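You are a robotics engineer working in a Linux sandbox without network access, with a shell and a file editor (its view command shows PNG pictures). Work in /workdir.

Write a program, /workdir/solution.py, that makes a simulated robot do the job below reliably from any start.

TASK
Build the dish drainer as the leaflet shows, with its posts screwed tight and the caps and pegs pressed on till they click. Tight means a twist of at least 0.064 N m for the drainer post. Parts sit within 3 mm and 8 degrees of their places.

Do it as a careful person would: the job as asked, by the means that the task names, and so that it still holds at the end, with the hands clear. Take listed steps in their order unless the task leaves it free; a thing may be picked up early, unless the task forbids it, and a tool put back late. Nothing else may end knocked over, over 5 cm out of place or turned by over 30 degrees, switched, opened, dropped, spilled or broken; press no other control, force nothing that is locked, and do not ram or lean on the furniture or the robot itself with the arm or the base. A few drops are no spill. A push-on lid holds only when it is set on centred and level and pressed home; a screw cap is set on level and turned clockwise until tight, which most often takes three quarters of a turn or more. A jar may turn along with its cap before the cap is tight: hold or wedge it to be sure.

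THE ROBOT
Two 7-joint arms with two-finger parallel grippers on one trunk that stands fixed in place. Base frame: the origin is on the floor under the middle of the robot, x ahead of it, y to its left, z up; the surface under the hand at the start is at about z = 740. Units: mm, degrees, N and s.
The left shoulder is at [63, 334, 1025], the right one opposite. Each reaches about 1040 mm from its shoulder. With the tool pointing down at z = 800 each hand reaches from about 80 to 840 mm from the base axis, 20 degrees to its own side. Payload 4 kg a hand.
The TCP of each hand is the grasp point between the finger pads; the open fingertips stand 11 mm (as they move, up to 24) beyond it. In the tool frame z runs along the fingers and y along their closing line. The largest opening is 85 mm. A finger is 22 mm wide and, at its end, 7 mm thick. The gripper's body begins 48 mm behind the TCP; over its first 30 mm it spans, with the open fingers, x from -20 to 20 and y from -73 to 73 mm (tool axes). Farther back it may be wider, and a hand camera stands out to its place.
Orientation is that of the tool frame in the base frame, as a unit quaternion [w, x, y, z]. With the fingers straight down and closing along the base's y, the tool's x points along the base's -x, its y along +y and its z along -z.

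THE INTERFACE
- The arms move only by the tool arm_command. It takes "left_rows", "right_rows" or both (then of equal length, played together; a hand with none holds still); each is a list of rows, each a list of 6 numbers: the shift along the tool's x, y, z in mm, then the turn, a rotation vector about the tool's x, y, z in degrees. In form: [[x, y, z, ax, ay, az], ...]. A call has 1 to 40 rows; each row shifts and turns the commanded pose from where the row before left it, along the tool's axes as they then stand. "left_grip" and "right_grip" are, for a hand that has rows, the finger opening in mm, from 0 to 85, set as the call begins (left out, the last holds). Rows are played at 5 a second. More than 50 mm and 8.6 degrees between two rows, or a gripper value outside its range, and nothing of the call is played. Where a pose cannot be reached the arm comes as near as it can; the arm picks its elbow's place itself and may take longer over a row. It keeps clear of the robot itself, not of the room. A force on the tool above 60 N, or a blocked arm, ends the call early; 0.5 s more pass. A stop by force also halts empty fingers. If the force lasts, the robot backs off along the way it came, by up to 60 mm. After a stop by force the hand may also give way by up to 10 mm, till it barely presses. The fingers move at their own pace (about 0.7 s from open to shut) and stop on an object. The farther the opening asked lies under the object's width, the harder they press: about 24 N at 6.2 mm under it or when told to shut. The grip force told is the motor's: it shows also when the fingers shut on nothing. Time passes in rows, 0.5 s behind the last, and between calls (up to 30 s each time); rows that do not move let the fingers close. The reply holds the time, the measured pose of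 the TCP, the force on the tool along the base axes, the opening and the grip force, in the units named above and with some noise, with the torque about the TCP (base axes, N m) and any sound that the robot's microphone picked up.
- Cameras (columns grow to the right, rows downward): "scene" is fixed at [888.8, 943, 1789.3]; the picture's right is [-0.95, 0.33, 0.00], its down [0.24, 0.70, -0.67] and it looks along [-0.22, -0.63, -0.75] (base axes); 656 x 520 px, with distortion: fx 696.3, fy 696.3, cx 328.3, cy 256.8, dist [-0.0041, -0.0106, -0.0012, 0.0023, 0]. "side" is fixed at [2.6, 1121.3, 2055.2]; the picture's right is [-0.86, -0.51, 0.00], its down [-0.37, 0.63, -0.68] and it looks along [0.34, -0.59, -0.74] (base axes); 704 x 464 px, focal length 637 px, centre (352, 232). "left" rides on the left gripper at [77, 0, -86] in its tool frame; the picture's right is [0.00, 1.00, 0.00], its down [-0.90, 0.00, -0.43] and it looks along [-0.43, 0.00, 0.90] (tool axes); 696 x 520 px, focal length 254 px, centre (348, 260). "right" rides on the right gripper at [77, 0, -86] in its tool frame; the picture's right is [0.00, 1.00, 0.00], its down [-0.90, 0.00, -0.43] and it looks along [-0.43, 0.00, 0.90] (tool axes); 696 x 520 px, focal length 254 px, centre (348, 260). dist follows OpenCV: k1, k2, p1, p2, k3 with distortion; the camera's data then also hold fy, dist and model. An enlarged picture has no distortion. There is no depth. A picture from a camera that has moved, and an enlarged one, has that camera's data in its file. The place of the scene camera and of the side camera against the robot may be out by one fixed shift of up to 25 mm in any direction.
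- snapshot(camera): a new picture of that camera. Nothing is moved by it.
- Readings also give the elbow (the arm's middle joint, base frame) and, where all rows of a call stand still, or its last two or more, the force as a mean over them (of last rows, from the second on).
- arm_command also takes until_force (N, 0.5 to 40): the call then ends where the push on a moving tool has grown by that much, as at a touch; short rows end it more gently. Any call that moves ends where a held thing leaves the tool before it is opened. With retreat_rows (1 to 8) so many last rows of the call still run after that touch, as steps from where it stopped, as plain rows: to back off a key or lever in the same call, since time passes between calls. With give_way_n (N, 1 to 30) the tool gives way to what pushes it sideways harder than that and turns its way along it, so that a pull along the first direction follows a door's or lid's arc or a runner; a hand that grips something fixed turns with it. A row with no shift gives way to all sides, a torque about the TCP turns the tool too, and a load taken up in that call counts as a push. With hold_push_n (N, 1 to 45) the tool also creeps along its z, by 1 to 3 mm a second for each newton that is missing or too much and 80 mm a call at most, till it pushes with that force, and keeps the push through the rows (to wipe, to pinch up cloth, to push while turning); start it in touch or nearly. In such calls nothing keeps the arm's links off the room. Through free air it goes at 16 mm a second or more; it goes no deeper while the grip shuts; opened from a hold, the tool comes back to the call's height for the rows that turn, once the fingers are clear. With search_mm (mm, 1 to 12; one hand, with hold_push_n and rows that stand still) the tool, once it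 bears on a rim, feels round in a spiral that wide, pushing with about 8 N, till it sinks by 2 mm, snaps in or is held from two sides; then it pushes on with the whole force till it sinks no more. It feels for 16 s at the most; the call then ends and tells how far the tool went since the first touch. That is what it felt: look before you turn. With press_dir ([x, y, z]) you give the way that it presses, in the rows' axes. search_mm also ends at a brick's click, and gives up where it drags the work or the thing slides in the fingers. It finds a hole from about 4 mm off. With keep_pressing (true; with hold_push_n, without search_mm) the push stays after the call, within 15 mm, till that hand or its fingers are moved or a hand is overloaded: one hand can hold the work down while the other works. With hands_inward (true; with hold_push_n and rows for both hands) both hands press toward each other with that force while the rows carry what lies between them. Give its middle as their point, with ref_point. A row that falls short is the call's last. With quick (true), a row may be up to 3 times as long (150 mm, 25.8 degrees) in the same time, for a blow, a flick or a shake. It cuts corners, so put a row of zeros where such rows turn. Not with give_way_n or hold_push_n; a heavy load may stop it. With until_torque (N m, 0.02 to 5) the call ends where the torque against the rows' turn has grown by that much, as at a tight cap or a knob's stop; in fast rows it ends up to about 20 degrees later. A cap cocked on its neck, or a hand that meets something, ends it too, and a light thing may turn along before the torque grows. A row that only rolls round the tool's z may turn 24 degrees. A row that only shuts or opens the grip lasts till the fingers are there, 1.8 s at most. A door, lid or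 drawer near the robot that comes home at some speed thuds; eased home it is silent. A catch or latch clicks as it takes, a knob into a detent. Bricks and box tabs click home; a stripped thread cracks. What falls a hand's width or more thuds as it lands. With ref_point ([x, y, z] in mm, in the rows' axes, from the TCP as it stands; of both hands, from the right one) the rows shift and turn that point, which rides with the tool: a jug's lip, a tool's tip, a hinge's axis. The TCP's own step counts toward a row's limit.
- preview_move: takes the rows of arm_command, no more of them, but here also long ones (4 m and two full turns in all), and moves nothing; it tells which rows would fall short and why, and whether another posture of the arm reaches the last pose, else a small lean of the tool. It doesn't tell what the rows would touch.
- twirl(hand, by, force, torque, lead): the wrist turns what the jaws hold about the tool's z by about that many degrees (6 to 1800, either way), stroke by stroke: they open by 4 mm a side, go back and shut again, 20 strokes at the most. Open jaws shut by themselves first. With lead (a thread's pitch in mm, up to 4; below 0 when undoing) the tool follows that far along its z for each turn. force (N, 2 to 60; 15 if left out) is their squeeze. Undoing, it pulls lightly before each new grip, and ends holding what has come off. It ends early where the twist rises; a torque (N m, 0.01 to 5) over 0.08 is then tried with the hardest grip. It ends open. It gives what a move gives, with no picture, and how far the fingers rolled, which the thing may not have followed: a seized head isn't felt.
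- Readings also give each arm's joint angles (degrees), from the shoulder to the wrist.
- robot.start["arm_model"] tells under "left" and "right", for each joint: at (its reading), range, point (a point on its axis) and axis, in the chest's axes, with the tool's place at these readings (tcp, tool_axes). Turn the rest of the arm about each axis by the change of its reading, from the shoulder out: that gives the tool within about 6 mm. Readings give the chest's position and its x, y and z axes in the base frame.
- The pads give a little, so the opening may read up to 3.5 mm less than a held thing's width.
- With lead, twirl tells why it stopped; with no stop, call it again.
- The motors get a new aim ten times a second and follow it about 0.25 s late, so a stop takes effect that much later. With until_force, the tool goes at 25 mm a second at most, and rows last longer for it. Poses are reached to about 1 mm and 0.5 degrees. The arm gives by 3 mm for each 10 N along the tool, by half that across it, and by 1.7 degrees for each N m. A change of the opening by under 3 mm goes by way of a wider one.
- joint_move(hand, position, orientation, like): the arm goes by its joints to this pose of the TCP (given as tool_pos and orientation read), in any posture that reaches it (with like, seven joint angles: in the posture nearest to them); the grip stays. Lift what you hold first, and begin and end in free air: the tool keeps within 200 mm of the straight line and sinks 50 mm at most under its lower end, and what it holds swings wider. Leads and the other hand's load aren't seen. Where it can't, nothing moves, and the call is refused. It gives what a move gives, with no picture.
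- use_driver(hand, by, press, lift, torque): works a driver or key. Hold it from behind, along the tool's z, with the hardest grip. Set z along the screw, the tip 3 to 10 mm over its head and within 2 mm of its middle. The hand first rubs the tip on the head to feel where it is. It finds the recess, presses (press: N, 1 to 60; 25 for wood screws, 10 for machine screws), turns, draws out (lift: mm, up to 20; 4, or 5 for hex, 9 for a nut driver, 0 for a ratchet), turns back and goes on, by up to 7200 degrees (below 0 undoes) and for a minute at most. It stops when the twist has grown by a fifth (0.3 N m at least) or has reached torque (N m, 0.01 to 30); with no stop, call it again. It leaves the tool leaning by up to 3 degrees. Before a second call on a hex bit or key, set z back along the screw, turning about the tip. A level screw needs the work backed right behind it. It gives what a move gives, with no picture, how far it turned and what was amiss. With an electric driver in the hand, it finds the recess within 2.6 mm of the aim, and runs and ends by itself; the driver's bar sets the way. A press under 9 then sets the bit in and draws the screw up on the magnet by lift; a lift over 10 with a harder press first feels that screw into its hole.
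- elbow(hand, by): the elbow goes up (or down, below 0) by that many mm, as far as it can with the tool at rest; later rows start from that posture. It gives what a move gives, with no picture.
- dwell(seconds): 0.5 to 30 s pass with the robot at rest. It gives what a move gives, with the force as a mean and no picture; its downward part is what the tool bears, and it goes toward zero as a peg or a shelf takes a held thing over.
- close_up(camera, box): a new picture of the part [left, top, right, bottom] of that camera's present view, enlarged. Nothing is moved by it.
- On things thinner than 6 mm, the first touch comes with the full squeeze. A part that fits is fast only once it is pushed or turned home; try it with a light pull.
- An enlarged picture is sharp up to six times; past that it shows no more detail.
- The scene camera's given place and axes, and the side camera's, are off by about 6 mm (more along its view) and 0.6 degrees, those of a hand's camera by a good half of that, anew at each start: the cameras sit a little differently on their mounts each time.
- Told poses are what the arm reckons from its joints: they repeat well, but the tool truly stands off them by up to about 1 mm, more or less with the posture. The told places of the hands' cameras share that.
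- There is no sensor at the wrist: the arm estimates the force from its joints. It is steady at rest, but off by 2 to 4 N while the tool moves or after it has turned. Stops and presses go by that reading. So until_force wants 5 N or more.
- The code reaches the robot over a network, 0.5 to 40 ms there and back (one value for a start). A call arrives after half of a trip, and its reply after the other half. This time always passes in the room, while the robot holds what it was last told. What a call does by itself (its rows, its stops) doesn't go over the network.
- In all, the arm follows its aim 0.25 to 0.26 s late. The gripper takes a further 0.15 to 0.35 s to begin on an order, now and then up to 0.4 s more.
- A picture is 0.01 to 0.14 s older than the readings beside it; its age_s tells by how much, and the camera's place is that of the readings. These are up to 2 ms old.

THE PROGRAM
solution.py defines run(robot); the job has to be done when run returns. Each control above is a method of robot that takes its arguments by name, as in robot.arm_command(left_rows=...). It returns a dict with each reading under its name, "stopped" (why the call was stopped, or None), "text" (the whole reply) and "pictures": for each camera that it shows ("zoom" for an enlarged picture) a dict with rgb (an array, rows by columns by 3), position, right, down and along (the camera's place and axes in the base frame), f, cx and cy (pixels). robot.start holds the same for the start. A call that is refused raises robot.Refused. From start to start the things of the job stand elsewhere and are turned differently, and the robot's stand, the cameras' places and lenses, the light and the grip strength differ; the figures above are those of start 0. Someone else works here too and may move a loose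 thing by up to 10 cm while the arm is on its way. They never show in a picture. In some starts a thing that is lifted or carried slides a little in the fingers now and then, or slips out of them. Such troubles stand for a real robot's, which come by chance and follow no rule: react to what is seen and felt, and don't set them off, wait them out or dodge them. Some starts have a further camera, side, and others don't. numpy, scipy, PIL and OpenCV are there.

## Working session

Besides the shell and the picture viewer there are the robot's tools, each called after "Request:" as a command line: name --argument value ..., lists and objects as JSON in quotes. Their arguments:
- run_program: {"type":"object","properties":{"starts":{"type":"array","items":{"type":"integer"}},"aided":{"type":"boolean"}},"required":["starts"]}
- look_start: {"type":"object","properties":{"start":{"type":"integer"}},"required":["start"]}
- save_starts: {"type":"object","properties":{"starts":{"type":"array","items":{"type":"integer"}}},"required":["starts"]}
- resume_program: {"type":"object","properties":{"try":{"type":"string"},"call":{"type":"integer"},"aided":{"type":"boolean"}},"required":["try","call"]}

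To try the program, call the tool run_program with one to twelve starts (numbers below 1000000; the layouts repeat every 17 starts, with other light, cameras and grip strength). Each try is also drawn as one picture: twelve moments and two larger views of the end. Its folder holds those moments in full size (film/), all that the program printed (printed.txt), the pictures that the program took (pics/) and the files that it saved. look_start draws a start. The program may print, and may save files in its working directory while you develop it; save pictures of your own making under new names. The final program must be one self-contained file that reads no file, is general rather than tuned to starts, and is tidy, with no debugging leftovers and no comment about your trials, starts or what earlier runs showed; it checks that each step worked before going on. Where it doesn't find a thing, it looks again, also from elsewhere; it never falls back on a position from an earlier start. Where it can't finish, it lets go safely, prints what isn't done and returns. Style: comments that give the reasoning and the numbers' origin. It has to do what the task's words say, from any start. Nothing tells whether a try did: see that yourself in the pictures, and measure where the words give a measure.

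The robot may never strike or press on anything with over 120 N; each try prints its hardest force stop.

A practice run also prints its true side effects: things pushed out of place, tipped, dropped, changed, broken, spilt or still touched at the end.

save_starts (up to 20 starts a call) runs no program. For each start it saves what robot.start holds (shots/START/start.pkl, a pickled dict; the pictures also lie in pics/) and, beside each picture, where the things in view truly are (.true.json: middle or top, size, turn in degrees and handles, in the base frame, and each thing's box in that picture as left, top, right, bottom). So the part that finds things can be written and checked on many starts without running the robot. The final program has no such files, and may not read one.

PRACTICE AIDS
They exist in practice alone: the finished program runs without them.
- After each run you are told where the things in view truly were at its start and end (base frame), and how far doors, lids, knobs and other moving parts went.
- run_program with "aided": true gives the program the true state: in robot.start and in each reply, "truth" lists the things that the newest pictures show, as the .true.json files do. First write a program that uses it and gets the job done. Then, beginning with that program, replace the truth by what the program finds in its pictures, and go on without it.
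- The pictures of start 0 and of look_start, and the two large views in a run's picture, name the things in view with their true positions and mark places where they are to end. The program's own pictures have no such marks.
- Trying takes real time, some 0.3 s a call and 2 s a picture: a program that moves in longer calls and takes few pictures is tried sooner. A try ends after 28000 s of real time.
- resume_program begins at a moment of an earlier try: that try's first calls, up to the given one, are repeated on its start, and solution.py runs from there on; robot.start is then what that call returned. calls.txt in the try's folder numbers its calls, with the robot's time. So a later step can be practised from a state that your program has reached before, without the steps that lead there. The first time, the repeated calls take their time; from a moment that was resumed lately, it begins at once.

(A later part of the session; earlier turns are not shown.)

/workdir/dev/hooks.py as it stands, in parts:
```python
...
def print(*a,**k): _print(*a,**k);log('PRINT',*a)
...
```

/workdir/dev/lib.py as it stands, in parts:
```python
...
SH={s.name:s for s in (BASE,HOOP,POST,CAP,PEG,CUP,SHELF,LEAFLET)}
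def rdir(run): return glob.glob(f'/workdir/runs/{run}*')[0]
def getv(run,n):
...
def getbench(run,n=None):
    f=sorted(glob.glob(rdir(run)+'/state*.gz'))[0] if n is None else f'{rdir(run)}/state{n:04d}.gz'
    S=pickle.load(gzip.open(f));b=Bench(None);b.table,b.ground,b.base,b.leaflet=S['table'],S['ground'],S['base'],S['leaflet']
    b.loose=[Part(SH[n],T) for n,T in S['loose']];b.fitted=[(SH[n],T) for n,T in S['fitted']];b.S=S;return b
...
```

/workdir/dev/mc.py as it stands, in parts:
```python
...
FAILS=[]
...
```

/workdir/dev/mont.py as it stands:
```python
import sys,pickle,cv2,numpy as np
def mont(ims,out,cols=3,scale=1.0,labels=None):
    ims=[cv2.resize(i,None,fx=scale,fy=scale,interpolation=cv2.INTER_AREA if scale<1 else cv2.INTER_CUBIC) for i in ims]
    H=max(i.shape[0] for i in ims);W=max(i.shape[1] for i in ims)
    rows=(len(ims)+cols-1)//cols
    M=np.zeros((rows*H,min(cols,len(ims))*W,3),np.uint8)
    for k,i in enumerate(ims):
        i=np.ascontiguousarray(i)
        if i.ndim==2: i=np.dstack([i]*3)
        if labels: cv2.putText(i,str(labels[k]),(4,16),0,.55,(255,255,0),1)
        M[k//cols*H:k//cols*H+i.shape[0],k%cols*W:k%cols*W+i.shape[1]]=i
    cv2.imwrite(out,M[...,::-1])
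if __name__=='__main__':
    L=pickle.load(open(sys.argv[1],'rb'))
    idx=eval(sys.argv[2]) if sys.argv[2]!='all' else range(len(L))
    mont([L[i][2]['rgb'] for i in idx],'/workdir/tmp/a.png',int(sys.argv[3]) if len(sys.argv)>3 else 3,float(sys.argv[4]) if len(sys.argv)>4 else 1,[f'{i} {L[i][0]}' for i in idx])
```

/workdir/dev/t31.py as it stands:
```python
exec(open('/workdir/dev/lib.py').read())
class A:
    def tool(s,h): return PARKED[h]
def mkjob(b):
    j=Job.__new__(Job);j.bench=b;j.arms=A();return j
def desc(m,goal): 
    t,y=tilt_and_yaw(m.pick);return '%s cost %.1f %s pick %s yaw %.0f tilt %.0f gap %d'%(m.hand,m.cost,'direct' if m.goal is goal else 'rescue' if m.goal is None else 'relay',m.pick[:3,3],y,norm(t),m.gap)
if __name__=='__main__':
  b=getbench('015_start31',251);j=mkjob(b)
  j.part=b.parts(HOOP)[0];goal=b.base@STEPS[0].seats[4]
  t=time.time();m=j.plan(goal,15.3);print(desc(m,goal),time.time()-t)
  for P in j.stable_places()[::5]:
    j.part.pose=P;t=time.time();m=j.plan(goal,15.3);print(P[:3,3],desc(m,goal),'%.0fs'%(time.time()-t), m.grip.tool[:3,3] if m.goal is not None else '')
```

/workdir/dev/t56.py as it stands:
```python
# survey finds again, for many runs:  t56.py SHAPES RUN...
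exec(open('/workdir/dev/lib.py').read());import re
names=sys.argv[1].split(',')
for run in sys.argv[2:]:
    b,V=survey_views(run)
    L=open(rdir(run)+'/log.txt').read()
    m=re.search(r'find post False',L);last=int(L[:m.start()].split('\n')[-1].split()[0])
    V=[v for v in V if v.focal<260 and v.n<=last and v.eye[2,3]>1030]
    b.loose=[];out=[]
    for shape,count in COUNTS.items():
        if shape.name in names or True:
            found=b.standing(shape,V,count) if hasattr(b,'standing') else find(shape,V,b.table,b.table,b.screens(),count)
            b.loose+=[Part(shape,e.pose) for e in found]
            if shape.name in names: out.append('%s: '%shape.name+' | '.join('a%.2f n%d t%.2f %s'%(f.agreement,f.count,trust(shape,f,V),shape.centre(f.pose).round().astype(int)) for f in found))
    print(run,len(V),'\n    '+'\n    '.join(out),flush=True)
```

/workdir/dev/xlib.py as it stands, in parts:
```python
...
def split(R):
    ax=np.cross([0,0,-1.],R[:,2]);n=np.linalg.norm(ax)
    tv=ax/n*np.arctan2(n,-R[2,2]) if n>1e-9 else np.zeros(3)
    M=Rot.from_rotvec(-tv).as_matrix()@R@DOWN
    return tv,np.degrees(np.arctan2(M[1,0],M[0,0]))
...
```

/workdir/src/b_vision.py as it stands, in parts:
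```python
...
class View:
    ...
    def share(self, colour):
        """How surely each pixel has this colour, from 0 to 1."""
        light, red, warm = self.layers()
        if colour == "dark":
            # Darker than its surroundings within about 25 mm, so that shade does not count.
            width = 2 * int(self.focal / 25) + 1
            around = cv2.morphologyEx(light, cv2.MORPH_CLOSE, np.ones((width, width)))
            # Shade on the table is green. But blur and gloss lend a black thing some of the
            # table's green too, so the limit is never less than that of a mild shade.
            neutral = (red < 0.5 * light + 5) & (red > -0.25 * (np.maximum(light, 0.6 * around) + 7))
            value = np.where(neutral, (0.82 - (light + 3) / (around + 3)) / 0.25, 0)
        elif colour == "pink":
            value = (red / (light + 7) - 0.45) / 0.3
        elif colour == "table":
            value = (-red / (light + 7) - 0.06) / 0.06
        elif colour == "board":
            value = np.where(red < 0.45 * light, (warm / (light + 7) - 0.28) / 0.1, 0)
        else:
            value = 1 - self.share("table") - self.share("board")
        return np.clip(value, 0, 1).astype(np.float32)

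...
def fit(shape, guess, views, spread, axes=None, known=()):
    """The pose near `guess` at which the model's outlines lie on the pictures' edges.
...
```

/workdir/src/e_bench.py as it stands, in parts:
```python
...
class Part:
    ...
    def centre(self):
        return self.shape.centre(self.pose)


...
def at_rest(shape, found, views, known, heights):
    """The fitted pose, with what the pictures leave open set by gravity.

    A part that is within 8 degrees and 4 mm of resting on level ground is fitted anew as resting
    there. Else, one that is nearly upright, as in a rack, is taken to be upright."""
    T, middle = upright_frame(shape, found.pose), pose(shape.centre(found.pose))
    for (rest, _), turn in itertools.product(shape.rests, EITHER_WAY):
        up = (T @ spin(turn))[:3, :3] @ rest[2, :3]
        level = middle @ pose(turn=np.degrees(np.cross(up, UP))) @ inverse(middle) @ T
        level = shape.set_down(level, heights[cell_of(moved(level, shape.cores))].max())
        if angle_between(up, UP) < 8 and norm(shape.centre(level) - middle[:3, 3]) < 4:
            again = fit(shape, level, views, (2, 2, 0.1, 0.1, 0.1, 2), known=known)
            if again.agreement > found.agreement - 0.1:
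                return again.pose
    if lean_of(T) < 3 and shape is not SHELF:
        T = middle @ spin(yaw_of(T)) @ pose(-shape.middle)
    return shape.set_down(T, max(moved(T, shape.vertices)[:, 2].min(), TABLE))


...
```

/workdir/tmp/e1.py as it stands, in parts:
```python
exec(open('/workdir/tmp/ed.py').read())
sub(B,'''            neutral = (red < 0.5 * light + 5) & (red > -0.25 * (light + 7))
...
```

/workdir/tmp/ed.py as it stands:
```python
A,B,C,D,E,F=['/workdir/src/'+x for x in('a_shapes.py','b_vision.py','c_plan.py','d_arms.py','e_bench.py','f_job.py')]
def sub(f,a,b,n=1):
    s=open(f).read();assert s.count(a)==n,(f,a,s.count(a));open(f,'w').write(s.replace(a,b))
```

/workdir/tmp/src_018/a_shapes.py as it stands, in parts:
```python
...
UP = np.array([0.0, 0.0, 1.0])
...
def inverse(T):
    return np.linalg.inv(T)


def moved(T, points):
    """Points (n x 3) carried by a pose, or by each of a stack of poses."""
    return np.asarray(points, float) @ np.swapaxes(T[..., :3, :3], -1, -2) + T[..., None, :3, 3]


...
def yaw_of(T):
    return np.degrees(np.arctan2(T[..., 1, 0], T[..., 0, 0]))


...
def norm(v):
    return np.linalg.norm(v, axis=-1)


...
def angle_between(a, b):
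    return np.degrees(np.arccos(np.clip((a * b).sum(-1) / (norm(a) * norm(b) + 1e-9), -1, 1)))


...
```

```bash
cd /workdir && cat dev/show.py; sed -n 504,604p runs/018_start44/log.txt | cut -c1-220; ls runs/018_start44 runs/018_start44/film
```

```text
# show.py RUN item... ; item = fit number, or vN for a plain view
exec(open('/workdir/dev/lib.py').read())
ims=[];lab=[];run=sys.argv[1]
for a in sys.argv[2:]:
    if ':' in a: run,a=a.split(':')
    if a[0]=='v': ims.append(getv(run,int(a[1:])).rgb);lab.append(a)
    else:
        F=getf(run,int(a))
        for v in F['views']: ims.append(draw(v,[(F['shape'],F['pose'])],F['known']));lab.append(f'#{a} v{v.n}')
mont(ims,'/workdir/tmp/a.png',3 if len(ims)!=4 else 2,float(os.environ.get('S',.85)),lab)
 338  454.2 ==== install post 6 real 851
 339  455.6 r set_fingers/let_go 1 {'right_grip': 28.0} [ 708.3 -157.7  922.2] y-168 t[  3. -19.] F [-1.6, 0.0, 1.8] w 28.1 0.1 j7 -29 ey -355 j1 -3 
 340  457.1 r settle/rise 5  [ 708.4 -157.4  967. ] y-168 t[  3. -19.] F [-2.9, -2.3, -0.7] w 28.1 0.0 j7 -26 ey -353 j1 -3 
 341  458.8 r travel/travel 2 {'right_grip': 85.0} [ 637.8 -180.6 1034. ] y-165 t[-0.  0.] F [-0.8, -0.8, 0.3] w 85.1 0.0 j7 -8 ey -310 j1 5 
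 342  459.9 r travel/travel 3  [ 638.9 -180.  1033.9] y-165 t[-0.  0.] F [-0.7, -1.3, 0.9] w 85.1 0.0 j7 -8 ey -310 j1 5 
 343  459.9 look right f454
 344  461.9 r travel/travel 3 {'right_grip': 85.0} [612.8 -14.7 953.2] y-135 t[-13. -13.] F [-3.7, -1.5, 2.6] w 85.1 0.0 j7 -6 ey -180 j1 29 
 345  463.8 r travel/travel 3  [612.3 -12.9 952.5] y-135 t[-13. -13.] F [-2.6, -1.7, 1.8] w 85.1 0.1 j7 -5 ey -178 j1 30 
 346  463.8 look right f376
 347  465.4 r travel/travel 5 {'right_grip': 85.0} [ 698.2 -336.1  953.4] y165 t[18. -4.] F [-0.3, 0.0, 2.0] w 85.1 0.1 j7 -13 ey -446 j1 -20 
 348  466.6 r travel/travel 3  [ 699.  -339.1  951.7] y165 t[17. -5.] F [-1.6, -1.8, 0.4] w 85.1 0.1 j7 -13 ey -445 j1 -20 
 349  466.6 look right f379
 349  466.6   find post True [343, 346, 349] 7s a0.65 n101 c[ 733.3 -150.   760.8] lean 90 | a0.63 n99 c[ 731.5 -127.4  760.9] lean 88 | a0.56 n90 c[ 730.3 -110.   760.7] lean 89 | a0.56 n85 c[ 730.5 -116.2  741. ] lean 
 350  473.9 r travel/travel 3 {'right_grip': 85.0} [ 658.3 -171.2  920.5] y-165 t[-0. -0.] F [-2.5, -2.1, 0.1] w 85.1 0.0 j7 -10 ey -304 j1 6 
 351  475.0 r travel/travel 3  [ 659.  -168.9  922.9] y-165 t[-0. -0.] F [-2.4, -1.5, 0.8] w 85.1 0.2 j7 -10 ey -303 j1 6 
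 352  475.0 look right f653
 353  476.8 r travel/travel 5 {'right_grip': 85.0} [ 656.3 -107.8  889.4] y-90 t[-18.   0.] F [-2.6, -1.8, 1.6] w 85.1 0.1 j7 52 ey -209 j1 20 
 354  477.9 r travel/travel 3  [ 655.6 -107.3  889.3] y-90 t[-18.   0.] F [-2.3, -2.0, 0.9] w 85.1 0.1 j7 52 ey -209 j1 20 
 355  477.9 look right f718
 355  477.9   fit#98 examine post [352, 355] a0.35 n66 c [ 724.4 -151.4  762.7] lean 93.9 d [-8.9 -1.4  1.9] [3.4 0.5 0.5]
 355  477.9   find post True [352, 355] 4s a0.72 n139 c[ 731.7 -138.7  759.5] lean 90 | a0.70 n128 c[ 732.9 -154.7  759.6] lean 90 | a0.68 n134 c[ 730.4 -120.8  759.5] lean 90 | a0.70 n125 c[ 729.3 -106.1  740.8] lean 92
 355  477.9   > examine True post c[ 731.7 -138.7  759.5] lean 90 yaw -86 
 356  483.2 r travel/travel 3 {'right_grip': 85.0} [ 692.8 -203.3  921.9] y-120 t[-0.  0.] F [-1.9, -0.5, -0.3] w 85.1 0.1 j7 36 ey -335 j1 0 
 357  484.3 r travel/travel 3  [ 694.4 -206.8  920.2] y-120 t[ 0. -0.] F [-1.9, -1.4, 0.3] w 85.1 0.1 j7 36 ey -340 j1 -0 
 358  484.3 look right f648
 359  485.7 r travel/travel 4 {'right_grip': 85.0} [ 645.5 -118.7  888.1] y-75 t[-18.  -5.] F [-2.8, -2.6, 2.2] w 85.1 0.0 j7 60 ey -236 j1 16 
 360  486.9 r travel/travel 3  [ 645.5 -117.1  887.8] y-75 t[-17.  -4.] F [-2.2, -2.2, 0.6] w 85.1 0.2 j7 59 ey -239 j1 16 
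 361  486.9 look right f737
 361  486.9   fit#99 examine post [358, 361] a0.78 n153 c [ 731.7 -138.1  760.3] lean 89.8 d [0.  0.6 0.8] [-0.3  0.1  0. ]
 361  486.9   > examine True post c[ 731.7 -138.1  760.3] lean 90 yaw 94 
 361  486.9   > sits install False [183.8   1.8  89.9] 
 361  486.9   > plan None 1s
 361  486.9   > plan_push ('right', '[725.6 -56.3 781.4] y-176 t[  1. -20.]', array([  11.1, -149.6,    0. ])) 
 362  489.4 r travel/travel 4 {'right_grip': 0.0} [686.2 -86.7 879.2] y-126 t[ -8. -12.] F [-3.7, -2.4, 0.5] w 0.0 32.4 j7 19 ey -199 j1 24 
 363  490.9 r travel/travel 4 {'right_grip': 0.0} [725.9 -56.4 880.1] y-176 t[  1. -20.] F [-2.6, -1.7, 0.4] w 0.0 32.9 j7 -25 ey -190 j1 26 
 364  492.8 r travel/travel 7  [725.6 -56.5 821.2] y-176 t[  1. -20.] F [-1.9, -0.3, -0.4] w 0.0 32.9 j7 -26 ey -181 j1 26 
 365  493.7 r settle/push 2  [725.3 -56.5 811. ] y-176 t[  1. -20.] F [-2.0, -2.0, 1.0] w 0.0 32.8 j7 -26 ey -179 j1 26 
 366  495.6 r lower/push 7  [725.3 -55.4 781.4] y-176 t[  1. -20.] F [0.0, 1.8, -0.7] w 0.0 33.0 j7 -26 ey -173 j1 27 
 367  502.3 r push/bring 31  [ 736.3 -204.2  780.8] y-176 t[  1. -20.] F [-0.1, -1.2, -0.7] w 0.0 33.0 j7 -13 ey -272 j1 11 
 368  503.8 r settle/rise 5  [ 735.5 -204.3  826.5] y-176 t[  1. -20.] F [-1.2, -1.3, 0.5] w 0.0 33.0 j7 -12 ey -277 j1 10 
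 369  504.8 r travel/travel 2  [ 735.9 -204.9  879.1] y-176 t[  1. -20.] F [-0.6, -0.4, -0.1] w 0.0 33.5 j7 -12 ey -282 j1 10 
 370  505.9 r travel/travel 2 {'right_grip': 85.0} [ 665.6 -286.9  921.1] y180 t[ 0. -0.] F [1.7, -0.3, 0.5] w 78.9 0.1 j7 -6 ey -325 j1 2 
 371  507.0 r travel/travel 3  [ 665.7 -286.7  920.2] y180 t[0. 0.] F [1.6, -0.6, 0.9] w 85.1 0.1 j7 -6 ey -324 j1 2 
 372  507.0 look right f625
 373  508.7 r travel/travel 5 {'right_grip': 85.0} [ 678.8 -347.8  888.6] y105 t[17.  5.] F [0.9, -0.3, 0.4] w 85.1 0.0 j7 -60 ey -383 j1 -8 
 374  509.8 r travel/travel 3  [ 678.7 -347.7  888.5] y105 t[17.  5.] F [0.4, -0.5, 0.5] w 85.1 0.1 j7 -60 ey -383 j1 -8 
 375  509.8 look right f737
 375  509.8   fit#100 examine post [372, 375] a0.27 n45 c [ 742.8 -281.9  757.6] lean 90.4 d [ 0.   5.  -2.2] [ 0.6 -0.4 -0. ]
 375  509.8   find post True [372, 375] 4s a0.56 n41 c[ 737.3 -203.2  794.2] lean 178 | a0.47 n48 c[ 725.7 -277.3  829.5] lean 167
 375  509.8   > examine False post c[ 742.7 -286.9  759.7] lean 90 yaw 94 
 375  509.8 PRINT Setback: the post did not stay as it was set down.
 375  509.8 ==== install post 6 real 935
 376  515.3 r travel/travel 3 {'right_grip': 85.0} [ 688.8 -234.   920.2] y135 t[-0. -0.] F [-0.3, -0.8, 1.3] w 85.1 0.1 j7 -51 ey -272 j1 11 
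 377  517.2 r travel/travel 3  [ 688.1 -231.5  921.1] y135 t[-0. -0.] F [0.6, -2.2, -0.5] w 85.1 0.1 j7 -51 ey -271 j1 11 
 378  517.2 look right f626
 379  518.8 r travel/travel 3 {'right_grip': 85.0} [ 678.2 -348.3  888.7] y105 t[18.  4.] F [0.3, -1.0, 0.7] w 85.1 0.0 j7 -60 ey -384 j1 -8 
 380  519.9 r travel/travel 3  [ 678.7 -347.4  888.6] y105 t[17.  5.] F [1.2, -2.4, 1.2] w 85.1 0.1 j7 -60 ey -382 j1 -8 
 381  519.9 look right f734
 381  519.9   fit#101 examine post [378, 381] a0.27 n46 c [ 742.7 -281.1  756.8] lean 90.2 d [-0.   5.8 -2.9] [ 0.4 -0.3 -0.1]
 381  519.9   find post True [378, 381] 4s a0.49 n51 c[ 724.2 -275.8  834.1] lean 167 | a0.49 n41 c[ 727.4 -269.4  819.2] lean 14
 381  519.9   > examine False post c[ 742.7 -286.9  759.7] lean 90 yaw 94 
 382  524.5 r travel/travel 1  [ 678.9 -348.   916.1] y105 t[17.  5.] F [2.0, -0.7, -1.3] w 85.1 0.0 j7 -62 ey -382 j1 -8 
 383  525.6 r travel/travel 3 {'right_grip': 85.0} [ 715.3 -260.6 1014.6] y135 t[-13. -13.] F [0.9, -2.0, 0.3] w 85.1 0.2 j7 -54 ey -236 j1 20 
 384  526.7 r travel/travel 3  [ 715.7 -258.4 1014.8] y135 t[-13. -13.] F [-0.7, -1.3, -0.5] w 85.1 0.1 j7 -54 ey -235 j1 20 
 385  526.7 look right f385
 386  529.0 r travel/travel 3 {'right_grip': 85.0} [ 583.5 -364.   951.6] y106 t[  5. -18.] F [-0.1, -0.9, 0.2] w 85.1 0.0 j7 -52 ey -333 j1 1 
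 387  530.8 r travel/travel 3  [ 583.  -364.2  953. ] y105 t[  5. -17.] F [0.7, -1.0, -0.1] w 85.1 0.0 j7 -54 ey -331 j1 2 
 388  530.8 look right f377
 389  532.9 r travel/travel 7 {'right_grip': 85.0} [ 619.5 -126.9  966.8] y-165 t[-18.  -5.] F [-0.8, 0.4, -0.1] w 85.1 0.1 j7 -16 ey -185 j1 30 
 390  534.0 r travel/travel 3  [ 620.6 -127.8  966.2] y-165 t[-18.  -5.] F [-0.1, 0.2, -0.7] w 85.1 0.1 j7 -16 ey -185 j1 30 
 391  534.0 look right f420
 391  534.0   find post True [385, 388, 391] 7s a0.72 n89 c[ 731.  -122.4  761.9] lean 90 | a0.67 n88 c[ 733.3 -153.2  761.6] lean 91 | a0.63 n90 c[ 732.4 -129.2  744.3] lean 88 | a0.61 n94 c[ 733.7 -144.4  744. ] lean 8
 392  540.6 r travel/travel 2 {'right_grip': 85.0} [ 654.1 -123.3  922.3] y-180 t[0. 0.] F [1.3, -0.7, 0.9] w 85.1 0.0 j7 -20 ey -236 j1 18 
 393  541.7 r travel/travel 3  [ 654.1 -121.2  923.4] y-180 t[ 0. -0.] F [0.1, -1.4, 1.0] w 85.1 0.1 j7 -20 ey -234 j1 18 
 394  541.7 look right f632
 395  543.1 r travel/travel 4 {'right_grip': 85.0} [ 685.  -198.   890.7] y120 t[16.  9.] F [1.7, 0.3, 0.0] w 85.1 0.0 j7 -62 ey -305 j1 5 
 396  544.2 r travel/travel 3  [ 684.3 -198.5  889.9] y120 t[15.  9.] F [0.5, -0.4, 0.5] w 85.1 0.0 j7 -61 ey -305 j1 5 
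 397  544.2 look right f734
 397  544.2   fit#102 examine post [394, 397] a0.88 n157 c [ 730.3 -117.3  754.5] lean 94.1 d [-0.7  5.1 -7.4] [-3.8 -2.6  0.3]
 397  544.2   > examine True post c[ 731.6 -135.2  755.8] lean 86 yaw 94 
 398  545.7 r travel/travel 3 {'right_grip': 85.0} [665.5 -95.5 917.2] y150 t[0. 0.] F [0.7, -0.5, 0.8] w 85.1 0.1 j7 -49 ey -205 j1 22 
 399  546.8 r travel/travel 3  [664.7 -98.  917. ] y150 t[-0. -0.] F [2.8, -1.3, 0.4] w 85.1 0.1 j7 -49 ey -205 j1 23 
 400  546.8 look right f650
 401  548.8 r travel/travel 3 {'right_grip': 85.0} [ 686.2 -209.   884.5] y120 t[16.  9.] F [0.9, -1.7, -2.2] w 85.1 0.1 j7 -60 ey -310 j1 4 
 402  550.7 r travel/travel 3  [ 685.8 -212.1  884.3] y120 t[15.  9.] F [0.7, -0.4, -0.4] w 85.1 0.1 j7 -60 ey -310 j1 4 
 403  550.7 look right f738
 403  550.7   fit#103 examine post [400, 403] a0.92 n160 c [ 731.7 -134.8  750.1] lean 86.9 d [ 0.1  0.4 -5.7] [ 0.9  0.6 -0. ]
 403  550.7   fit#104 at_rest post [400, 403] a0.94 n165 c [ 731.8 -134.9  747. ] lean 90.0 d [ 0.1 -0.1 -0. ] [-0.  -0.   0.1]
 403  550.7   > examine True post c[ 731.8 -134.9  747. ] lean 90 yaw 94 
 403  550.7   > sits install False [187.  -11.4  90. ] 
 403  550.7   > plan None 1s
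 403  550.7   > plan_push None 
 403  550.7 PRINT Setback: the fingers can't get at the post.
 403  550.7 ==== install post 6 real 993
 404  553.0 r travel/travel 3 {'right_grip': 85.0} [664.7 -96.6 908.2] y150 t[-0.  0.] F [2.0, -0.3, 0.1] w 85.1 0.0 j7 -49 ey -204 j1 23 
 405  554.1 r travel/travel 3  [665.3 -96.4 909.3] y150 t[ 0. -0.] F [0.7, -0.9, 0.3] w 85.1 0.0 j7 -49 ey -205 j1 23 
 406  554.1 look right f653
 407  556.2 r travel/travel 3 {'right_grip': 85.0} [ 685.4 -210.9  875.4] y120 t[16.  9.] F [2.6, -0.7, -0.5] w 85.1 0.0 j7 -60 ey -310 j1 4 
 408  558.0 r travel/travel 3  [ 686.4 -210.2  875.3] y120 t[16.  9.] F [2.2, -1.4, 0.7] w 85.1 0.0 j7 -60 ey -310 j1 4 
 409  558.0 look right f734
 409  558.0   fit#105 examine post [406, 409] a0.93 n165 c [ 731.7 -134.5  751.6] lean 85.6 d [-0.1  0.4  4.7] [-4.5  1.4  0. ]
runs/018_start44:
calls.txt
f
film
film.png
log.txt
pics
printed.txt
solution.py
state0074.gz
state0108.gz
state0141.gz
state0178.gz
state0215.gz
state0250.gz
state0320.gz
state0338.gz
state0375.gz
state0403.gz
state0415.gz
state0491.gz
state0558.gz
state0583.gz
state0595.gz
state0650.gz
state0677.gz
state0705.gz
v

runs/018_start44/film:
00_0s.png
01_40s.png
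02_78s.png
03_131s.png
04_185s.png
05_256s.png
06_363s.png
07_509s.png
08_708s.png
09_830s.png
10_978s.png
11_1097s.png
```

```bash
cd /workdir && S=.72 python3 dev/show.py 018_start44 99 104 v343 v391
```

```text
(no output)
```

View /workdir/tmp/a.png

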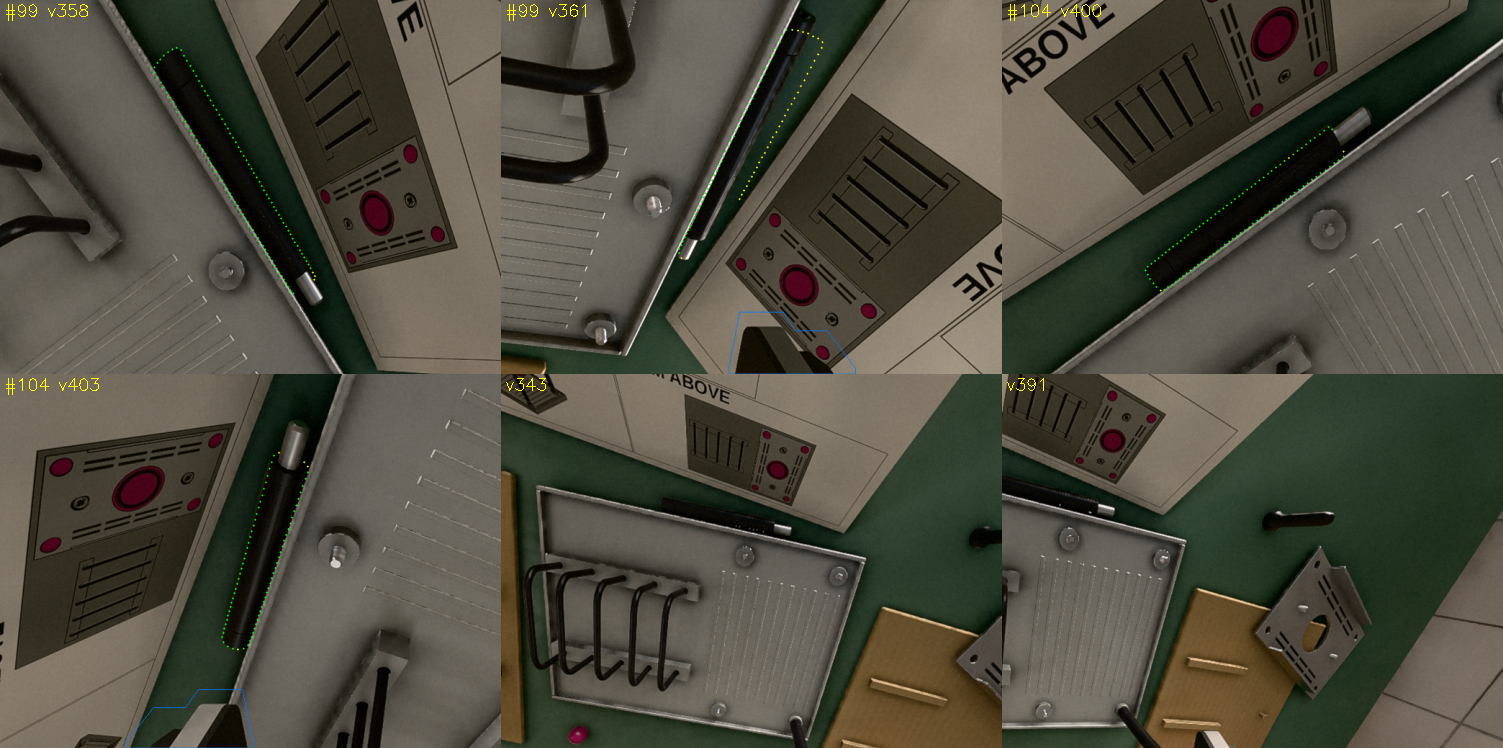

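```bash
cd /workdir && cat dev/mc.py; cat > dev/t57.py <<'EOF'
exec(open('/workdir/dev/lib.py').read())
seen={}
for d in sorted(glob.glob('/workdir/runs/0*')):
    run=os.path.basename(d);s=int(run.split('start')[1])%17
    try: b=getbench(run)
    except Exception as e: continue
    if b.leaflet is None or np.shape(b.leaflet)!=(4,4): continue
    seen[s]=(run,b)
for s,(run,b) in sorted(seen.items()):
    foot=moved(b.leaflet,[(0,y,0) for y in range(-210,211,5)]);q=moved(inverse(b.base),foot)
    g=norm(np.maximum(np.abs(q[:,:2])-(160,110),0))
    print(s,run,'gap %.0f'%g.min(),'len under 50: %d'%(5*(g<50).sum()),b.base[:2,3],round(yaw_of(b.base)))
EOF
python3 dev/t57.py
```

```text
# planner Monte Carlo: random fallen poses near the carry path.  mc.py SEED N shape...
exec(open('/workdir/dev/t31.py').read().split("if __name__")[0])
g=np.random.default_rng(int(sys.argv[1]));N=int(sys.argv[2])
RUNS=[r.split('/')[-2] for r in sorted(glob.glob('/workdir/runs/01[45]*/')) if glob.glob(r+'state*')]
def settle(shape,terrain,xy):
    rest=shape.rests[1][0] if len(shape.rests)>1 else shape.rests[0][0]
    T0=pose((*xy,0))@spin(g.uniform(0,360))@pose(-shape.centre(rest))@rest;pts=shape_points(shape);mid=pose(shape.centre(T0))
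    t=np.zeros(2)
    for step in (6,6,6,6,3,3,3,1,1):
        c=t+step*np.array([(0,0),(1,0),(-1,0),(0,1),(0,-1),(1,1),(-1,-1),(1,-1),(-1,1)])
        Ts=mid@pose(turn=np.c_[c,np.zeros(9)])@inverse(mid)@T0
        z=-terrain.clearance(Ts,pts);k=z.argmin();t=c[k]
    return raised(Ts[k],z[k])
FAILS=[]
for i in range(N):
    run=RUNS[g.integers(len(RUNS))];b=getbench(run);j=mkjob(b)
    shape=SH[g.choice(sys.argv[3:])];stop=None
    for step in STEPS:
        stop=g.integers(len(step.seats)) if step.shape is shape else 99
        for k,seat in enumerate(step.seats):
            goal=b.base@seat;ps=b.parts(step.shape)
            if not ps: continue
            part=min(ps,key=lambda e:norm(e.centre-goal[:3,3]))
            if k==stop: break
            b.loose.remove(part);b.fitted.append((step.shape,seat))
        if step.shape is shape: break
    if part.shape is not shape: continue
    u=g.uniform(0,1);xy=part.centre[:2]*(1-u)+u*goal[:2,3]+g.normal(size=2)*30
    part.pose=settle(shape,b.terrain(part),xy);j.part=part;first=part.pose.copy();out=[];t=time.time()
    try:
        for _ in range(4):
            m=j.plan(goal,step.entry)
            if m is None:
                p=j.plan_push()
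                if p is None: out.append('FAIL');break
                out.append('push%s'%p[2][:2,3].round());part.pose=p[2]@part.pose;continue
            out.append('direct%.0f'%m.cost if m.goal is goal else 'rescue%.0f'%m.cost if m.goal is None else 'relay%.0f'%m.cost)
            if m.goal is goal: break
            held=inverse(m.pick)@part.pose;P=None
            for places in ([[m.goal]] if m.goal is not None else [j.free_places(stable_rests(shape),(m.hand,)),j.free_places([(shape.set_down(T,14),360) for T in [r for r,_ in stable_rests(shape)]+[part.pose]],(m.hand,))]):
                P=plan_place(m.hand,m.pick,shape,held,m.grip.width,places,b.terrain(part),0) if places else None
                if P is not None: break
                out.append('asheld')
            if P is None: out.append('NOPLACE');break
            part.pose=P@held
            if 'asheld'==out[-1]: part.pose=settle(shape,b.terrain(part),part.centre[:2])
        else: out.append('LOOP')
    except Setback: out.append('FAIL')
    if out[-1] in('FAIL','NOPLACE','LOOP'):
        part.pose=first;H=b.terrain().heights;i,jj=cell_of(part.centre);r=110
        im=cv2.applyColorMap(np.uint8(np.clip(np.sqrt(np.maximum(H-TABLE,0))*20,0,255)),cv2.COLORMAP_VIRIDIS);im=cv2.copyMakeBorder(im,r,r,r,r,cv2.BORDER_CONSTANT)[i:i+2*r,jj:jj+2*r][::-1,::-1]
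        im=cv2.resize(im,None,fx=2,fy=2,interpolation=cv2.INTER_NEAREST);cv2.circle(im,(2*r,2*r),3,(0,0,255),-1);cv2.putText(im,'%s %s %s'%(run[4:],shape.name,part.centre.round()),(5,20),0,.55,(255,255,255));FAILS.append(im)
        pickle.dump((run,stop,shape.name,first,[(p.shape.name,p.pose) for p in b.loose if p is not part],[(a.name,T) for a,T in b.fitted],goal),open('/workdir/tmp/fail%d.pkl'%len(FAILS),'wb'))
    print(run[4:],shape.name,stop,shape.centre(first).round(),'base',moved(inverse(b.base),[shape.centre(first)])[0,:2].round(),'lean %.0f'%lean_of(first),' '.join(out),'%.0fs'%(time.time()-t),flush=True)
if FAILS:
    FAILS+=[FAILS[0]*0]*(-len(FAILS)%3);cv2.imwrite('/workdir/tmp/a.png',np.vstack([np.hstack(FAILS[k:k+3]) for k in range(0,len(FAILS),3)]))
0 018_start34 gap 26 len under 50: 175 [603.34   0.51] -11
1 018_start1 gap 37 len under 50: 330 [537.13  40.3 ] -89
2 017_start2 gap 43 len under 50: 355 [452.58  67.66] -89
3 018_start37 gap 28 len under 50: 310 [423.47 -55.85] -90
4 018_start38 gap 17 len under 50: 150 [397.21 -59.69] 18
5 017_start5 gap 83 len under 50: 0 [ 416.34 -123.91] 87
6 018_start6 gap 55 len under 50: 0 [439.19  19.28] -91
7 018_start41 gap 28 len under 50: 245 [402.01 105.51] -178
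8 017_start8 gap 33 len under 50: 235 [454.45 114.42] 179
9 017_start9 gap 34 len under 50: 365 [434.16 -33.23] -90
10 018_start44 gap 18 len under 50: 315 [ 614.24 -123.98] -86
11 018_start45 gap 63 len under 50: 0 [524.66 -17.77] -93
12 018_start12 gap 53 len under 50: 0 [496.45  38.48] -91
13 018_start13 gap 83 len under 50: 0 [500.49 -24.21] -89
14 018_start48 gap 38 len under 50: 365 [ 498.49 -119.44] -92
15 018_start15 gap 37 len under 50: 330 [537.13  40.3 ] -89
16 016_start50 gap 51 len under 50: 0 [534.89 -19.98] -90
```

```bash
cd /workdir && for r in runs/01[0-8]*; do echo "$(basename $r): $(grep -c 'held thing left\|not in the fingers' $r/printed.txt) $(grep -c DROP $r/log.txt) $(grep 'built\|Not done' $r/printed.txt | cut -c1-50)"; done; cat src/d_arms.py
```

```text
010_start11: 0  
011_start0: 0  
011_start10: 0  
011_start14: 0  
011_start16: 0  
011_start4: 0  
011_start7: 0  
012_start16: 0  
013_start11: 0 0 
013_start3: 0 0 
014_start17: 0 0 
014_start20: 2 0 
014_start24: 0 0 
014_start33: 2 0 
015_start21: 0 0 The dish drainer is built.
015_start23: 1 0 Not done: cap 1, cap 2, cap 3, cap 4, peg 1, peg 2
015_start31: 1 0 Not done: hoop 5, post 1, post 2, post 3, post 4, 
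015_start50: 0 0 
016_start18: 6 6 The dish drainer is built.
016_start23: 1 8 The dish drainer is built.
016_start31: 4 5 The dish drainer is built.
016_start50: 2 6 
017_start2: 2 1 Not done: hoop 5, post 1, post 2, post 3, post 4, 
017_start5: 0 6 The dish drainer is built.
017_start8: 2 6 Not done: peg 2, cup 1, making sure of the clicks.
017_start9: 0 1 Not done: hoop 5, post 1, post 2, post 3, post 4, 
018_start1: 0 0 Not done: peg 2, cup 1, making sure of the clicks.
018_start12: 0 0 Not done: peg 2, cup 1, making sure of the clicks.
018_start13: 0 0 Not done: peg 2, cup 1, making sure of the clicks.
018_start15: 0 0 The dish drainer is built.
018_start34: 0 0 The dish drainer is built.
018_start37: 0 0 The dish drainer is built.
018_start38: 2 0 Not done: peg 2, cup 1, making sure of the clicks.
018_start41: 0 0 The dish drainer is built.
018_start44: 1 0 Not done: post 4, shelf 1, cap 1, cap 2, cap 3, ca
018_start45: 1 0 The dish drainer is built.
018_start48: 0 0 The dish drainer is built.
018_start6: 1 0 The dish drainer is built.


# ---------------------------------------------------------------------------- arms

class Setback(Exception):
    """A step went wrong; looking again and trying anew may mend it."""


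# Paces, as mm and degrees to a row. A plain row may have 50 and 8.6, a quick one three times that.
# The arm is 3.3 N/mm stiff and stops 0.25 s after 60 N, so at GENTLE a blow stays under 120 N.
BRISK, STEADY, LADEN, GENTLE, SLOW, CREEP = (80, 16), (40, 8), (25, 8), (12, 4), (5, 1), (2.5, 1)
STILL = [[0.0] * 6]
# The arm's force reading is off by up to 4 N while it moves; a touch is twice that.
TOUCH = 8


def rows_through(poses, pace):
    """Rows that lead through these poses at an even pace."""
    distances, angles = apart(poses[:-1], poses[1:])
    clock = np.r_[0, np.cumsum(np.maximum(distances / pace[0], angles / pace[1]) + 1e-6)]
    ticks = np.linspace(0, clock[-1], int(clock[-1]) + 2)
    stops = pose(np.stack([np.interp(ticks, clock, poses[:, k, 3]) for k in range(3)], 1))
    stops[:, :3, :3] = Slerp(clock, Rotation.from_matrix(poses[:, :3, :3]))(ticks).as_matrix()
    steps = inverse(stops[:-1]) @ stops[1:]
    return np.c_[steps[:, :3, 3], turn_of(steps)].tolist()


class Arms:
    """The robot's controls, in terms of poses."""

    def __init__(self, robot):
        self.robot, self.now = robot, robot.start
        self.lenses = {hand: Lens() for hand in HANDS}
        self.clicks = 0     # parts heard to snap on, less those heard to pop off

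    def ask(self, name, **arguments):
        """Works a control and listens."""
        try:
            reply = getattr(self.robot, name)(**arguments)
        except self.robot.Refused as refusal:
            raise Setback(f"{name} was refused: {refusal}") from refusal
        heard = " ".join(line for line in reply["text"].splitlines() if line.startswith("heard"))
        self.clicks += heard.count("snap") + heard.count("click") - heard.count("pop")
        return reply

    def call(self, name, **arguments):
        """Works a control that moves an arm, and returns why it stopped early, if it did."""
        self.now = self.ask(name, **arguments)
        return self.now["stopped"]

    def tool(self, hand):
        w, x, y, z = self.now[hand + "_orientation"]
        return pose(self.now[hand + "_tool_pos"],
                    Rotation.from_quat([x, y, z, w]).as_rotvec(degrees=True))

    def opening(self, hand):
        return self.now[hand + "_gripper_width"]

    def play(self, hand, rows, opening=None, **options):
        if opening is not None:
            options[hand + "_grip"] = float(np.clip(opening, 0, 85))
        for first in range(0, len(rows), 40):
            options[hand + "_rows"] = rows[first:first + 40]
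            stopped = self.call("arm_command", **options)
            if stopped:
                return stopped
        return None

    def follow(self, hand, poses, pace, opening=None, rest=0):
        """Goes through these poses in free air, and then stands still for `rest` rows."""
        rows = rows_through(np.array([self.tool(hand), *poses]), pace) + STILL * rest
        stopped = self.play(hand, rows, opening, quick=pace == BRISK)
        if stopped:
            raise Setback(f"the {hand} hand {stopped}")

    def settle(self, hand, goal, within=0.7):
        """Goes straight to a pose nearby, and makes up for what the joints' friction leaves."""
        for _ in range(3):
            distance, angle = apart(self.tool(hand), goal)
            if distance < within and angle < within:
                return
            self.follow(hand, [goal], GENTLE, rest=1)

    def rise(self, hand, height):
        """Goes straight up. After a push the first millimetres commanded only take that off."""
        self.settle(hand, raised(self.tool(hand), height), 4)

    def lower(self, hand, depth, pace=CREEP):
        """Goes straight down until it touches something; tells whether it did."""
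        tool = self.tool(hand)
        rows = rows_through(np.array([tool, raised(tool, -depth)]), pace)
        return bool(self.play(hand, rows, until_force=TOUCH))

    def press(self, hand, force, seconds, **options):
        """Presses straight down with this force."""
        down = (self.tool(hand)[:3, :3].T @ -UP).tolist()
        self.play(hand, STILL * round(5 * seconds), hold_push_n=force, press_dir=down, **options)

    def set_fingers(self, hand, opening):
        self.play(hand, STILL, opening)

    def mind_elbow(self, hand):
        """Rolls swing the elbow outward, where a wall may be, or back toward the mast between
        the shoulders; this puts it up again."""
        elbow, high = np.array(self.now[hand + "_elbow"]), high_elbow(hand, self.tool(hand))
        outward = SIDE[hand] * elbow[1] > 460 and SIDE[hand] * (elbow[1] - high[1]) > 90
        backward = norm(elbow[:2]) < 170 and elbow[0] < high[0] - 50
        if outward or backward:
            self.call("elbow", hand=hand, by=300)

    def is_wound(self, hand):
        """Where the elbow passes over the shoulder, joints 1 and 3 may swing round by half a
        turn. Joint 1 then meets its end as soon as the elbow has to go inward or outward."""
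        return abs(self.now[hand + "_joint angles"][0]) > 105

    def unwind(self, hand):
        """For a parked hand: its elbow is right over the shoulder, so the hand hardly moves.
        Many postures are alike there, and the arm may settle on one that is still half wound."""
        for _ in range(3):
            joints = self.now[hand + "_joint angles"]
            if abs(joints[0]) > 60:
                self.call("joint_move", hand=hand, position=self.now[hand + "_tool_pos"],
                          orientation=self.now[hand + "_orientation"],
                          like=[-22, 5, 0, joints[3], 0, joints[5], joints[6]])

    def way_to(self, hand, goal):
        return way_between(hand, self.tool(hand), goal, self.now[hand + "_joint angles"][6])

    def travel(self, hand, way, terrain, opening=None, load=None):
        """Goes straight up, along the way above the terrain, and straight down to its end;
        tells whether it got there."""
        goal = way[-1]
        for width in {round(each) for each in (self.opening(hand), opening) if each is not None}:
            way = flight(hand, way, terrain, width, load)
        if way[:, 2, 3].max() > 1200:
            raise Setback(f"there is no clear way for the {hand} hand")
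        if apart(self.tool(hand), way[0])[0] > 3:
            self.follow(hand, way[:1], STEADY if load is None else LADEN)
        # The elbow swings by half the roll, so it is minded after each 70 degrees.
        legs = int(np.ptp(np.unwrap(posture(hand, way).roll, period=360)) / 70) + 1
        for leg in np.array_split(way, legs):
            self.follow(hand, leg, BRISK if load is None else LADEN, opening)
            self.mind_elbow(hand)
        distance, angle = apart(self.tool(hand), way[-1])
        if distance < 10 and angle < 3:
            self.follow(hand, [way[-1], goal], GENTLE, rest=2)
            return True
        self.call("elbow", hand=hand, by=300)
        return False

    def look(self, hand, points=None):
        """A picture of this hand's camera, enlarged to these points if any are given."""
        eye = self.tool(hand) @ CAMERA
        if points is None:
            picture = self.ask("snapshot", camera=hand)["pictures"][hand]
        else:
            local = moved(inverse(eye), points)
            uv = PICTURE / 2 + FOCAL * local[:, :2] / np.maximum(local[:, 2:], 20)
            low, high = np.clip([uv.min(0) - 12, uv.max(0) + 12], 0, PICTURE)
            size = PICTURE * np.clip(((high - low) / PICTURE).max(), 0.2, 1)
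            corner = np.clip((low + high - size) / 2, 0, PICTURE - size)
            box = [int(edge) for edge in (*corner, *(corner + size))]
            picture = self.ask("close_up", camera=hand, box=box)["pictures"]["zoom"]
        # The picture tells its axes more finely than the quaternion does.
        axes = np.c_[picture["right"], picture["down"], picture["along"]]
        eye[:3, :3] = Rotation.from_matrix(axes).as_matrix()
        return View(picture, self.lenses[hand], eye, self.opening(hand))grep: runs/010_start11/log.txt: No such file or directory
grep: runs/011_start0/log.txt: No such file or directory
grep: runs/011_start10/log.txt: No such file or directory
grep: runs/011_start14/log.txt: No such file or directory
grep: runs/011_start16/log.txt: No such file or directory
grep: runs/011_start4/log.txt: No such file or directory
grep: runs/011_start7/log.txt: No such file or directory
grep: runs/012_start16/log.txt: No such file or directory
```

```bash
cd /workdir && python3 - <<'EOF'
s=open('dev/lib.py').read()
s=s.replace("def rdir(run): return glob.glob(f'/workdir/runs/{run}*')[0]","def rdir(run): return sorted(glob.glob(f'/workdir/runs/{run}*'))[0]")
open('dev/lib.py','w').write(s)
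s=open('dev/mc.py').read()
s=s.replace("runs/01[45]*/","runs/01[4578]*/").replace("'/workdir/tmp/a.png'","'/workdir/tmp/mc%s.png'%sys.argv[1]").replace("fail%d.pkl'%len(FAILS)","fail%s_%d.pkl'%(sys.argv[1],len(FAILS))")
open('dev/mc.py','w').write(s)
EOF
cat dev/t31.py | head -20
(timeout 560 python3 dev/mc.py 101 150 cap peg > tmp/mc101.txt 2>&1 &
(python3 dev/t56.py peg,cap 018_start1 > tmp/o1.txt; timeout 500 python3 dev/mc.py 102 130 post hoop > tmp/mc102.txt 2>&1) ; wait); cat tmp/o1.txt; for f in tmp/mc101.txt tmp/mc102.txt; do wc -l $f; grep "FAIL\|NOPLACE\|LOOP" $f; done
```

```text
exec(open('/workdir/dev/lib.py').read())
class A:
    def tool(s,h): return PARKED[h]
def mkjob(b):
    j=Job.__new__(Job);j.bench=b;j.arms=A();return j
def desc(m,goal): 
    t,y=tilt_and_yaw(m.pick);return '%s cost %.1f %s pick %s yaw %.0f tilt %.0f gap %d'%(m.hand,m.cost,'direct' if m.goal is goal else 'rescue' if m.goal is None else 'relay',m.pick[:3,3],y,norm(t),m.gap)
if __name__=='__main__':
  b=getbench('015_start31',251);j=mkjob(b)
  j.part=b.parts(HOOP)[0];goal=b.base@STEPS[0].seats[4]
  t=time.time();m=j.plan(goal,15.3);print(desc(m,goal),time.time()-t)
  for P in j.stable_places()[::5]:
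    j.part.pose=P;t=time.time();m=j.plan(goal,15.3);print(P[:3,3],desc(m,goal),'%.0fs'%(time.time()-t), m.grip.tool[:3,3] if m.goal is not None else '')
018_start1 14 
    cap: a0.87 n87 t1.06 [490 332 752] | a0.88 n82 t1.07 [ 375 -162  753] | a0.88 n74 t1.04 [594 385 751] | a0.84 n75 t1.03 [411 360 752]
    peg: a0.93 n124 t1.08 [ 321 -471  776] | a0.86 n136 t1.03 [ 351 -268  776]
150 tmp/mc101.txt
start21 peg 1 [415. -66. 888.] base [ 16. -11.] lean 136 relay26 asheld NOPLACE 1s
start44 cap 1 [674. -19. 762.] base [-100.   67.] lean 91 push[ -1. -25.] FAIL 5s
start21 peg 0 [ 591. -144.  769.] base [ 159. -140.] lean 52 push[ 6. 24.] FAIL 2s
start33 cap 1 [487. -30. 770.] base [ 10. -48.] lean 83 FAIL 3s
start24 cap 0 [312. 223. 750.] base [  85. -121.] lean 90 FAIL 2s
start6 cap 3 [510.  60. 762.] base [-42.  70.] lean 90 push[  5. -24.] push[ 11. -22.] FAIL 9s
start41 cap 1 [253. 283. 756.] base [ 142. -183.] lean 101 rescue12 rescue8 rescue8 rescue8 LOOP 10s
start5 peg 0 [ 409. -115.  780.] base [9. 8.] lean 56 FAIL 1s
start38 peg 1 [ 880. -681.  748.] base [ 266. -740.] lean 94 push[24. -7.] push[ 21. -13.] push[24. -7.] FAIL 2s
start5 cap 0 [ 294. -154.  759.] base [-36. 121.] lean 83 push[-2. 25.] push[  2. -25.] push[-2. 25.] push[  2. -25.] LOOP 9s
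130 tmp/mc102.txt
start17 hoop 4 [578. 319. 758.] base [-86. 308.] lean 89 rescue8 rescue8 rescue8 rescue8 LOOP 32s
start6 post 3 [522. 102. 759.] base [-85.  81.] lean 90 FAIL 1s
start34 hoop 4 [571. 163. 752.] base [-62. 153.] lean 95 rescue6 asheld rescue8 rescue8 rescue8 LOOP 36s
start17 hoop 4 [601.  15. 808.] base [-6. 14.] lean 90 rescue5 asheld rescue9 rescue9 rescue9 LOOP 25s
start17 hoop 4 [519. 169. 753.] base [-116.  149.] lean 91 rescue5 asheld rescue8 rescue8 rescue8 LOOP 45s
start34 hoop 3 [629. 231. 754.] base [-18. 231.] lean 96 rescue6 asheld rescue8 rescue8 rescue8 LOOP 36s
```

```bash
cd /workdir && cp -r src tmp/src_018b && cat > tmp/e2.py <<'EOF'
exec(open('/workdir/tmp/ed.py').read())
sub(E,'''    A part that is within 8 degrees and 4 mm of resting on level ground is fitted anew as resting
    there. Else, one that is nearly upright, as in a rack, is taken to be upright."""''','''    A part that is within 8 degrees and 4 mm of resting on level ground is fitted anew as resting
    there. So is one that seems to float: behind the tray's wall, whose edge passes for its own, it
    looks up to 20 mm too high. Else, one that is nearly upright, as in a rack, is set upright."""''')
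sub(E,'''        if angle_between(up, UP) < 8 and norm(shape.centre(level) - middle[:3, 3]) < 4:
            again = fit(shape, level, views, (2, 2, 0.1, 0.1, 0.1, 2), known=known)
            if again.agreement > found.agreement - 0.1:
''','''        sunk = middle[2, 3] - shape.centre(level)[2]
        if angle_between(up, UP) < 8 and -4 < sunk < 20:
            aside = max(2, sunk / 2)
            again = fit(shape, level, views, (aside, aside, 0.1, 0.1, 0.1, 2), known=known)
            if again.agreement > found.agreement - 0.1 * (sunk < 4):
''')
sub(B,'''            neutral = (red < 0.5 * light + 5) & (red > -0.25 * (np.maximum(light, 0.6 * around) + 7))
''','''            green = 0.25 * (np.maximum(light, 0.6 * around) + 7)
            neutral = (red < 0.5 * light + 5) & (red > -green)
''')
EOF
python3 tmp/e2.py; cat dev/t41.py; cat dev/t48.py
```

```text
# every examine with a fallen find: agreement + colour share
exec(open('/workdir/dev/lib.py').read())
import re
def colour(shape,T,views):
    return [float(cv2.remap(v.share(shape.colour),v.project(moved(T,shape.cores))[None].astype(np.float32),None,cv2.INTER_LINEAR).mean()) for v in views]
for run in sys.argv[1:]:
    L=open(rdir(run)+'/log.txt').read().split('\n')
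    for i,l in enumerate(L):
        m=re.search(r'fit#(\d+) examine',l)
        if not m: continue
        res=[x for x in L[i:i+4] if '> examine' in x][0]
        F=getf(run,int(m[1]));sh=F['shape'];V=F['views']
        best=fit(sh,F['guess'],V,F['spread'],known=F['known'])
        if sh is CAP: best=refit_cap(best,V)
        tag=''
        if best.agreement<.75:
            best=max([best]+find(sh,V,around(sh.centre(F['guess']),sh.radius+20),F['known'],1,True),key=merit);tag='F'
        print(run,l[:4],m[1],sh.name,tag,'a%.2f n%d'%(best.agreement,best.count),sh.centre(best.pose).round(),'lean %.0f'%lean_of(best.pose),'col',np.array(colour(sh,best.pose,V)),res.split('examine')[1][:6],flush=True)
# re-does the nearby searches of a run with the present finder
exec(open('/workdir/dev/lib.py').read());import re
for run in sys.argv[1:]:
    L=open(rdir(run)+'/log.txt').read().split('\n');states=sorted(int(f[-7:-3]) for f in glob.glob(rdir(run)+'/state*'))
    for i,l in enumerate(L):
        m=re.match(r'\s*(\d+).*find (\w+) True \[(\d+), (\d+), (\d+)\] (\d+)s (.*)',l)
        if not m or m[2]=='shelf': continue
        n=int(m[1]);shape=SH[m[2]];b=getbench(run,max(s for s in states if s<=n));V=[getv(run,int(m[k])) for k in (3,4,5)]
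        mid=np.mean([v.eye[:3,3]+350*(inverse(v.eye)[:3,:3].T@(lambda r:r/norm(r))(np.r_[(v.size/2-v.centre)/v.focal,1])) for v in V],0)
        ps=b.parts(shape)
        if ps: b.loose.remove(max(ps,key=lambda p:b.terrain(p).clearance(p.pose,shape.vertices)-norm(p.centre[:2]-mid[:2])/10))
        t=time.time();r=b.sightings(shape,V,b.table&around(mid,170+shape.radius))
        nxt=next((x for x in L[i:] if 'examine True' in x),'')
        print(run,n,shape.name,'%.0fs(%ss)'%(time.time()-t,m[6]),'OLD',m[7][:44].split('|')[0],'NEW',' | '.join('a%.2f n%d %s l%.0f'%(f.agreement,f.count,shape.centre(f.pose).round(),lean_of(f.pose)) for f in r[:2]),'THEN',nxt[29:70],flush=True)
```

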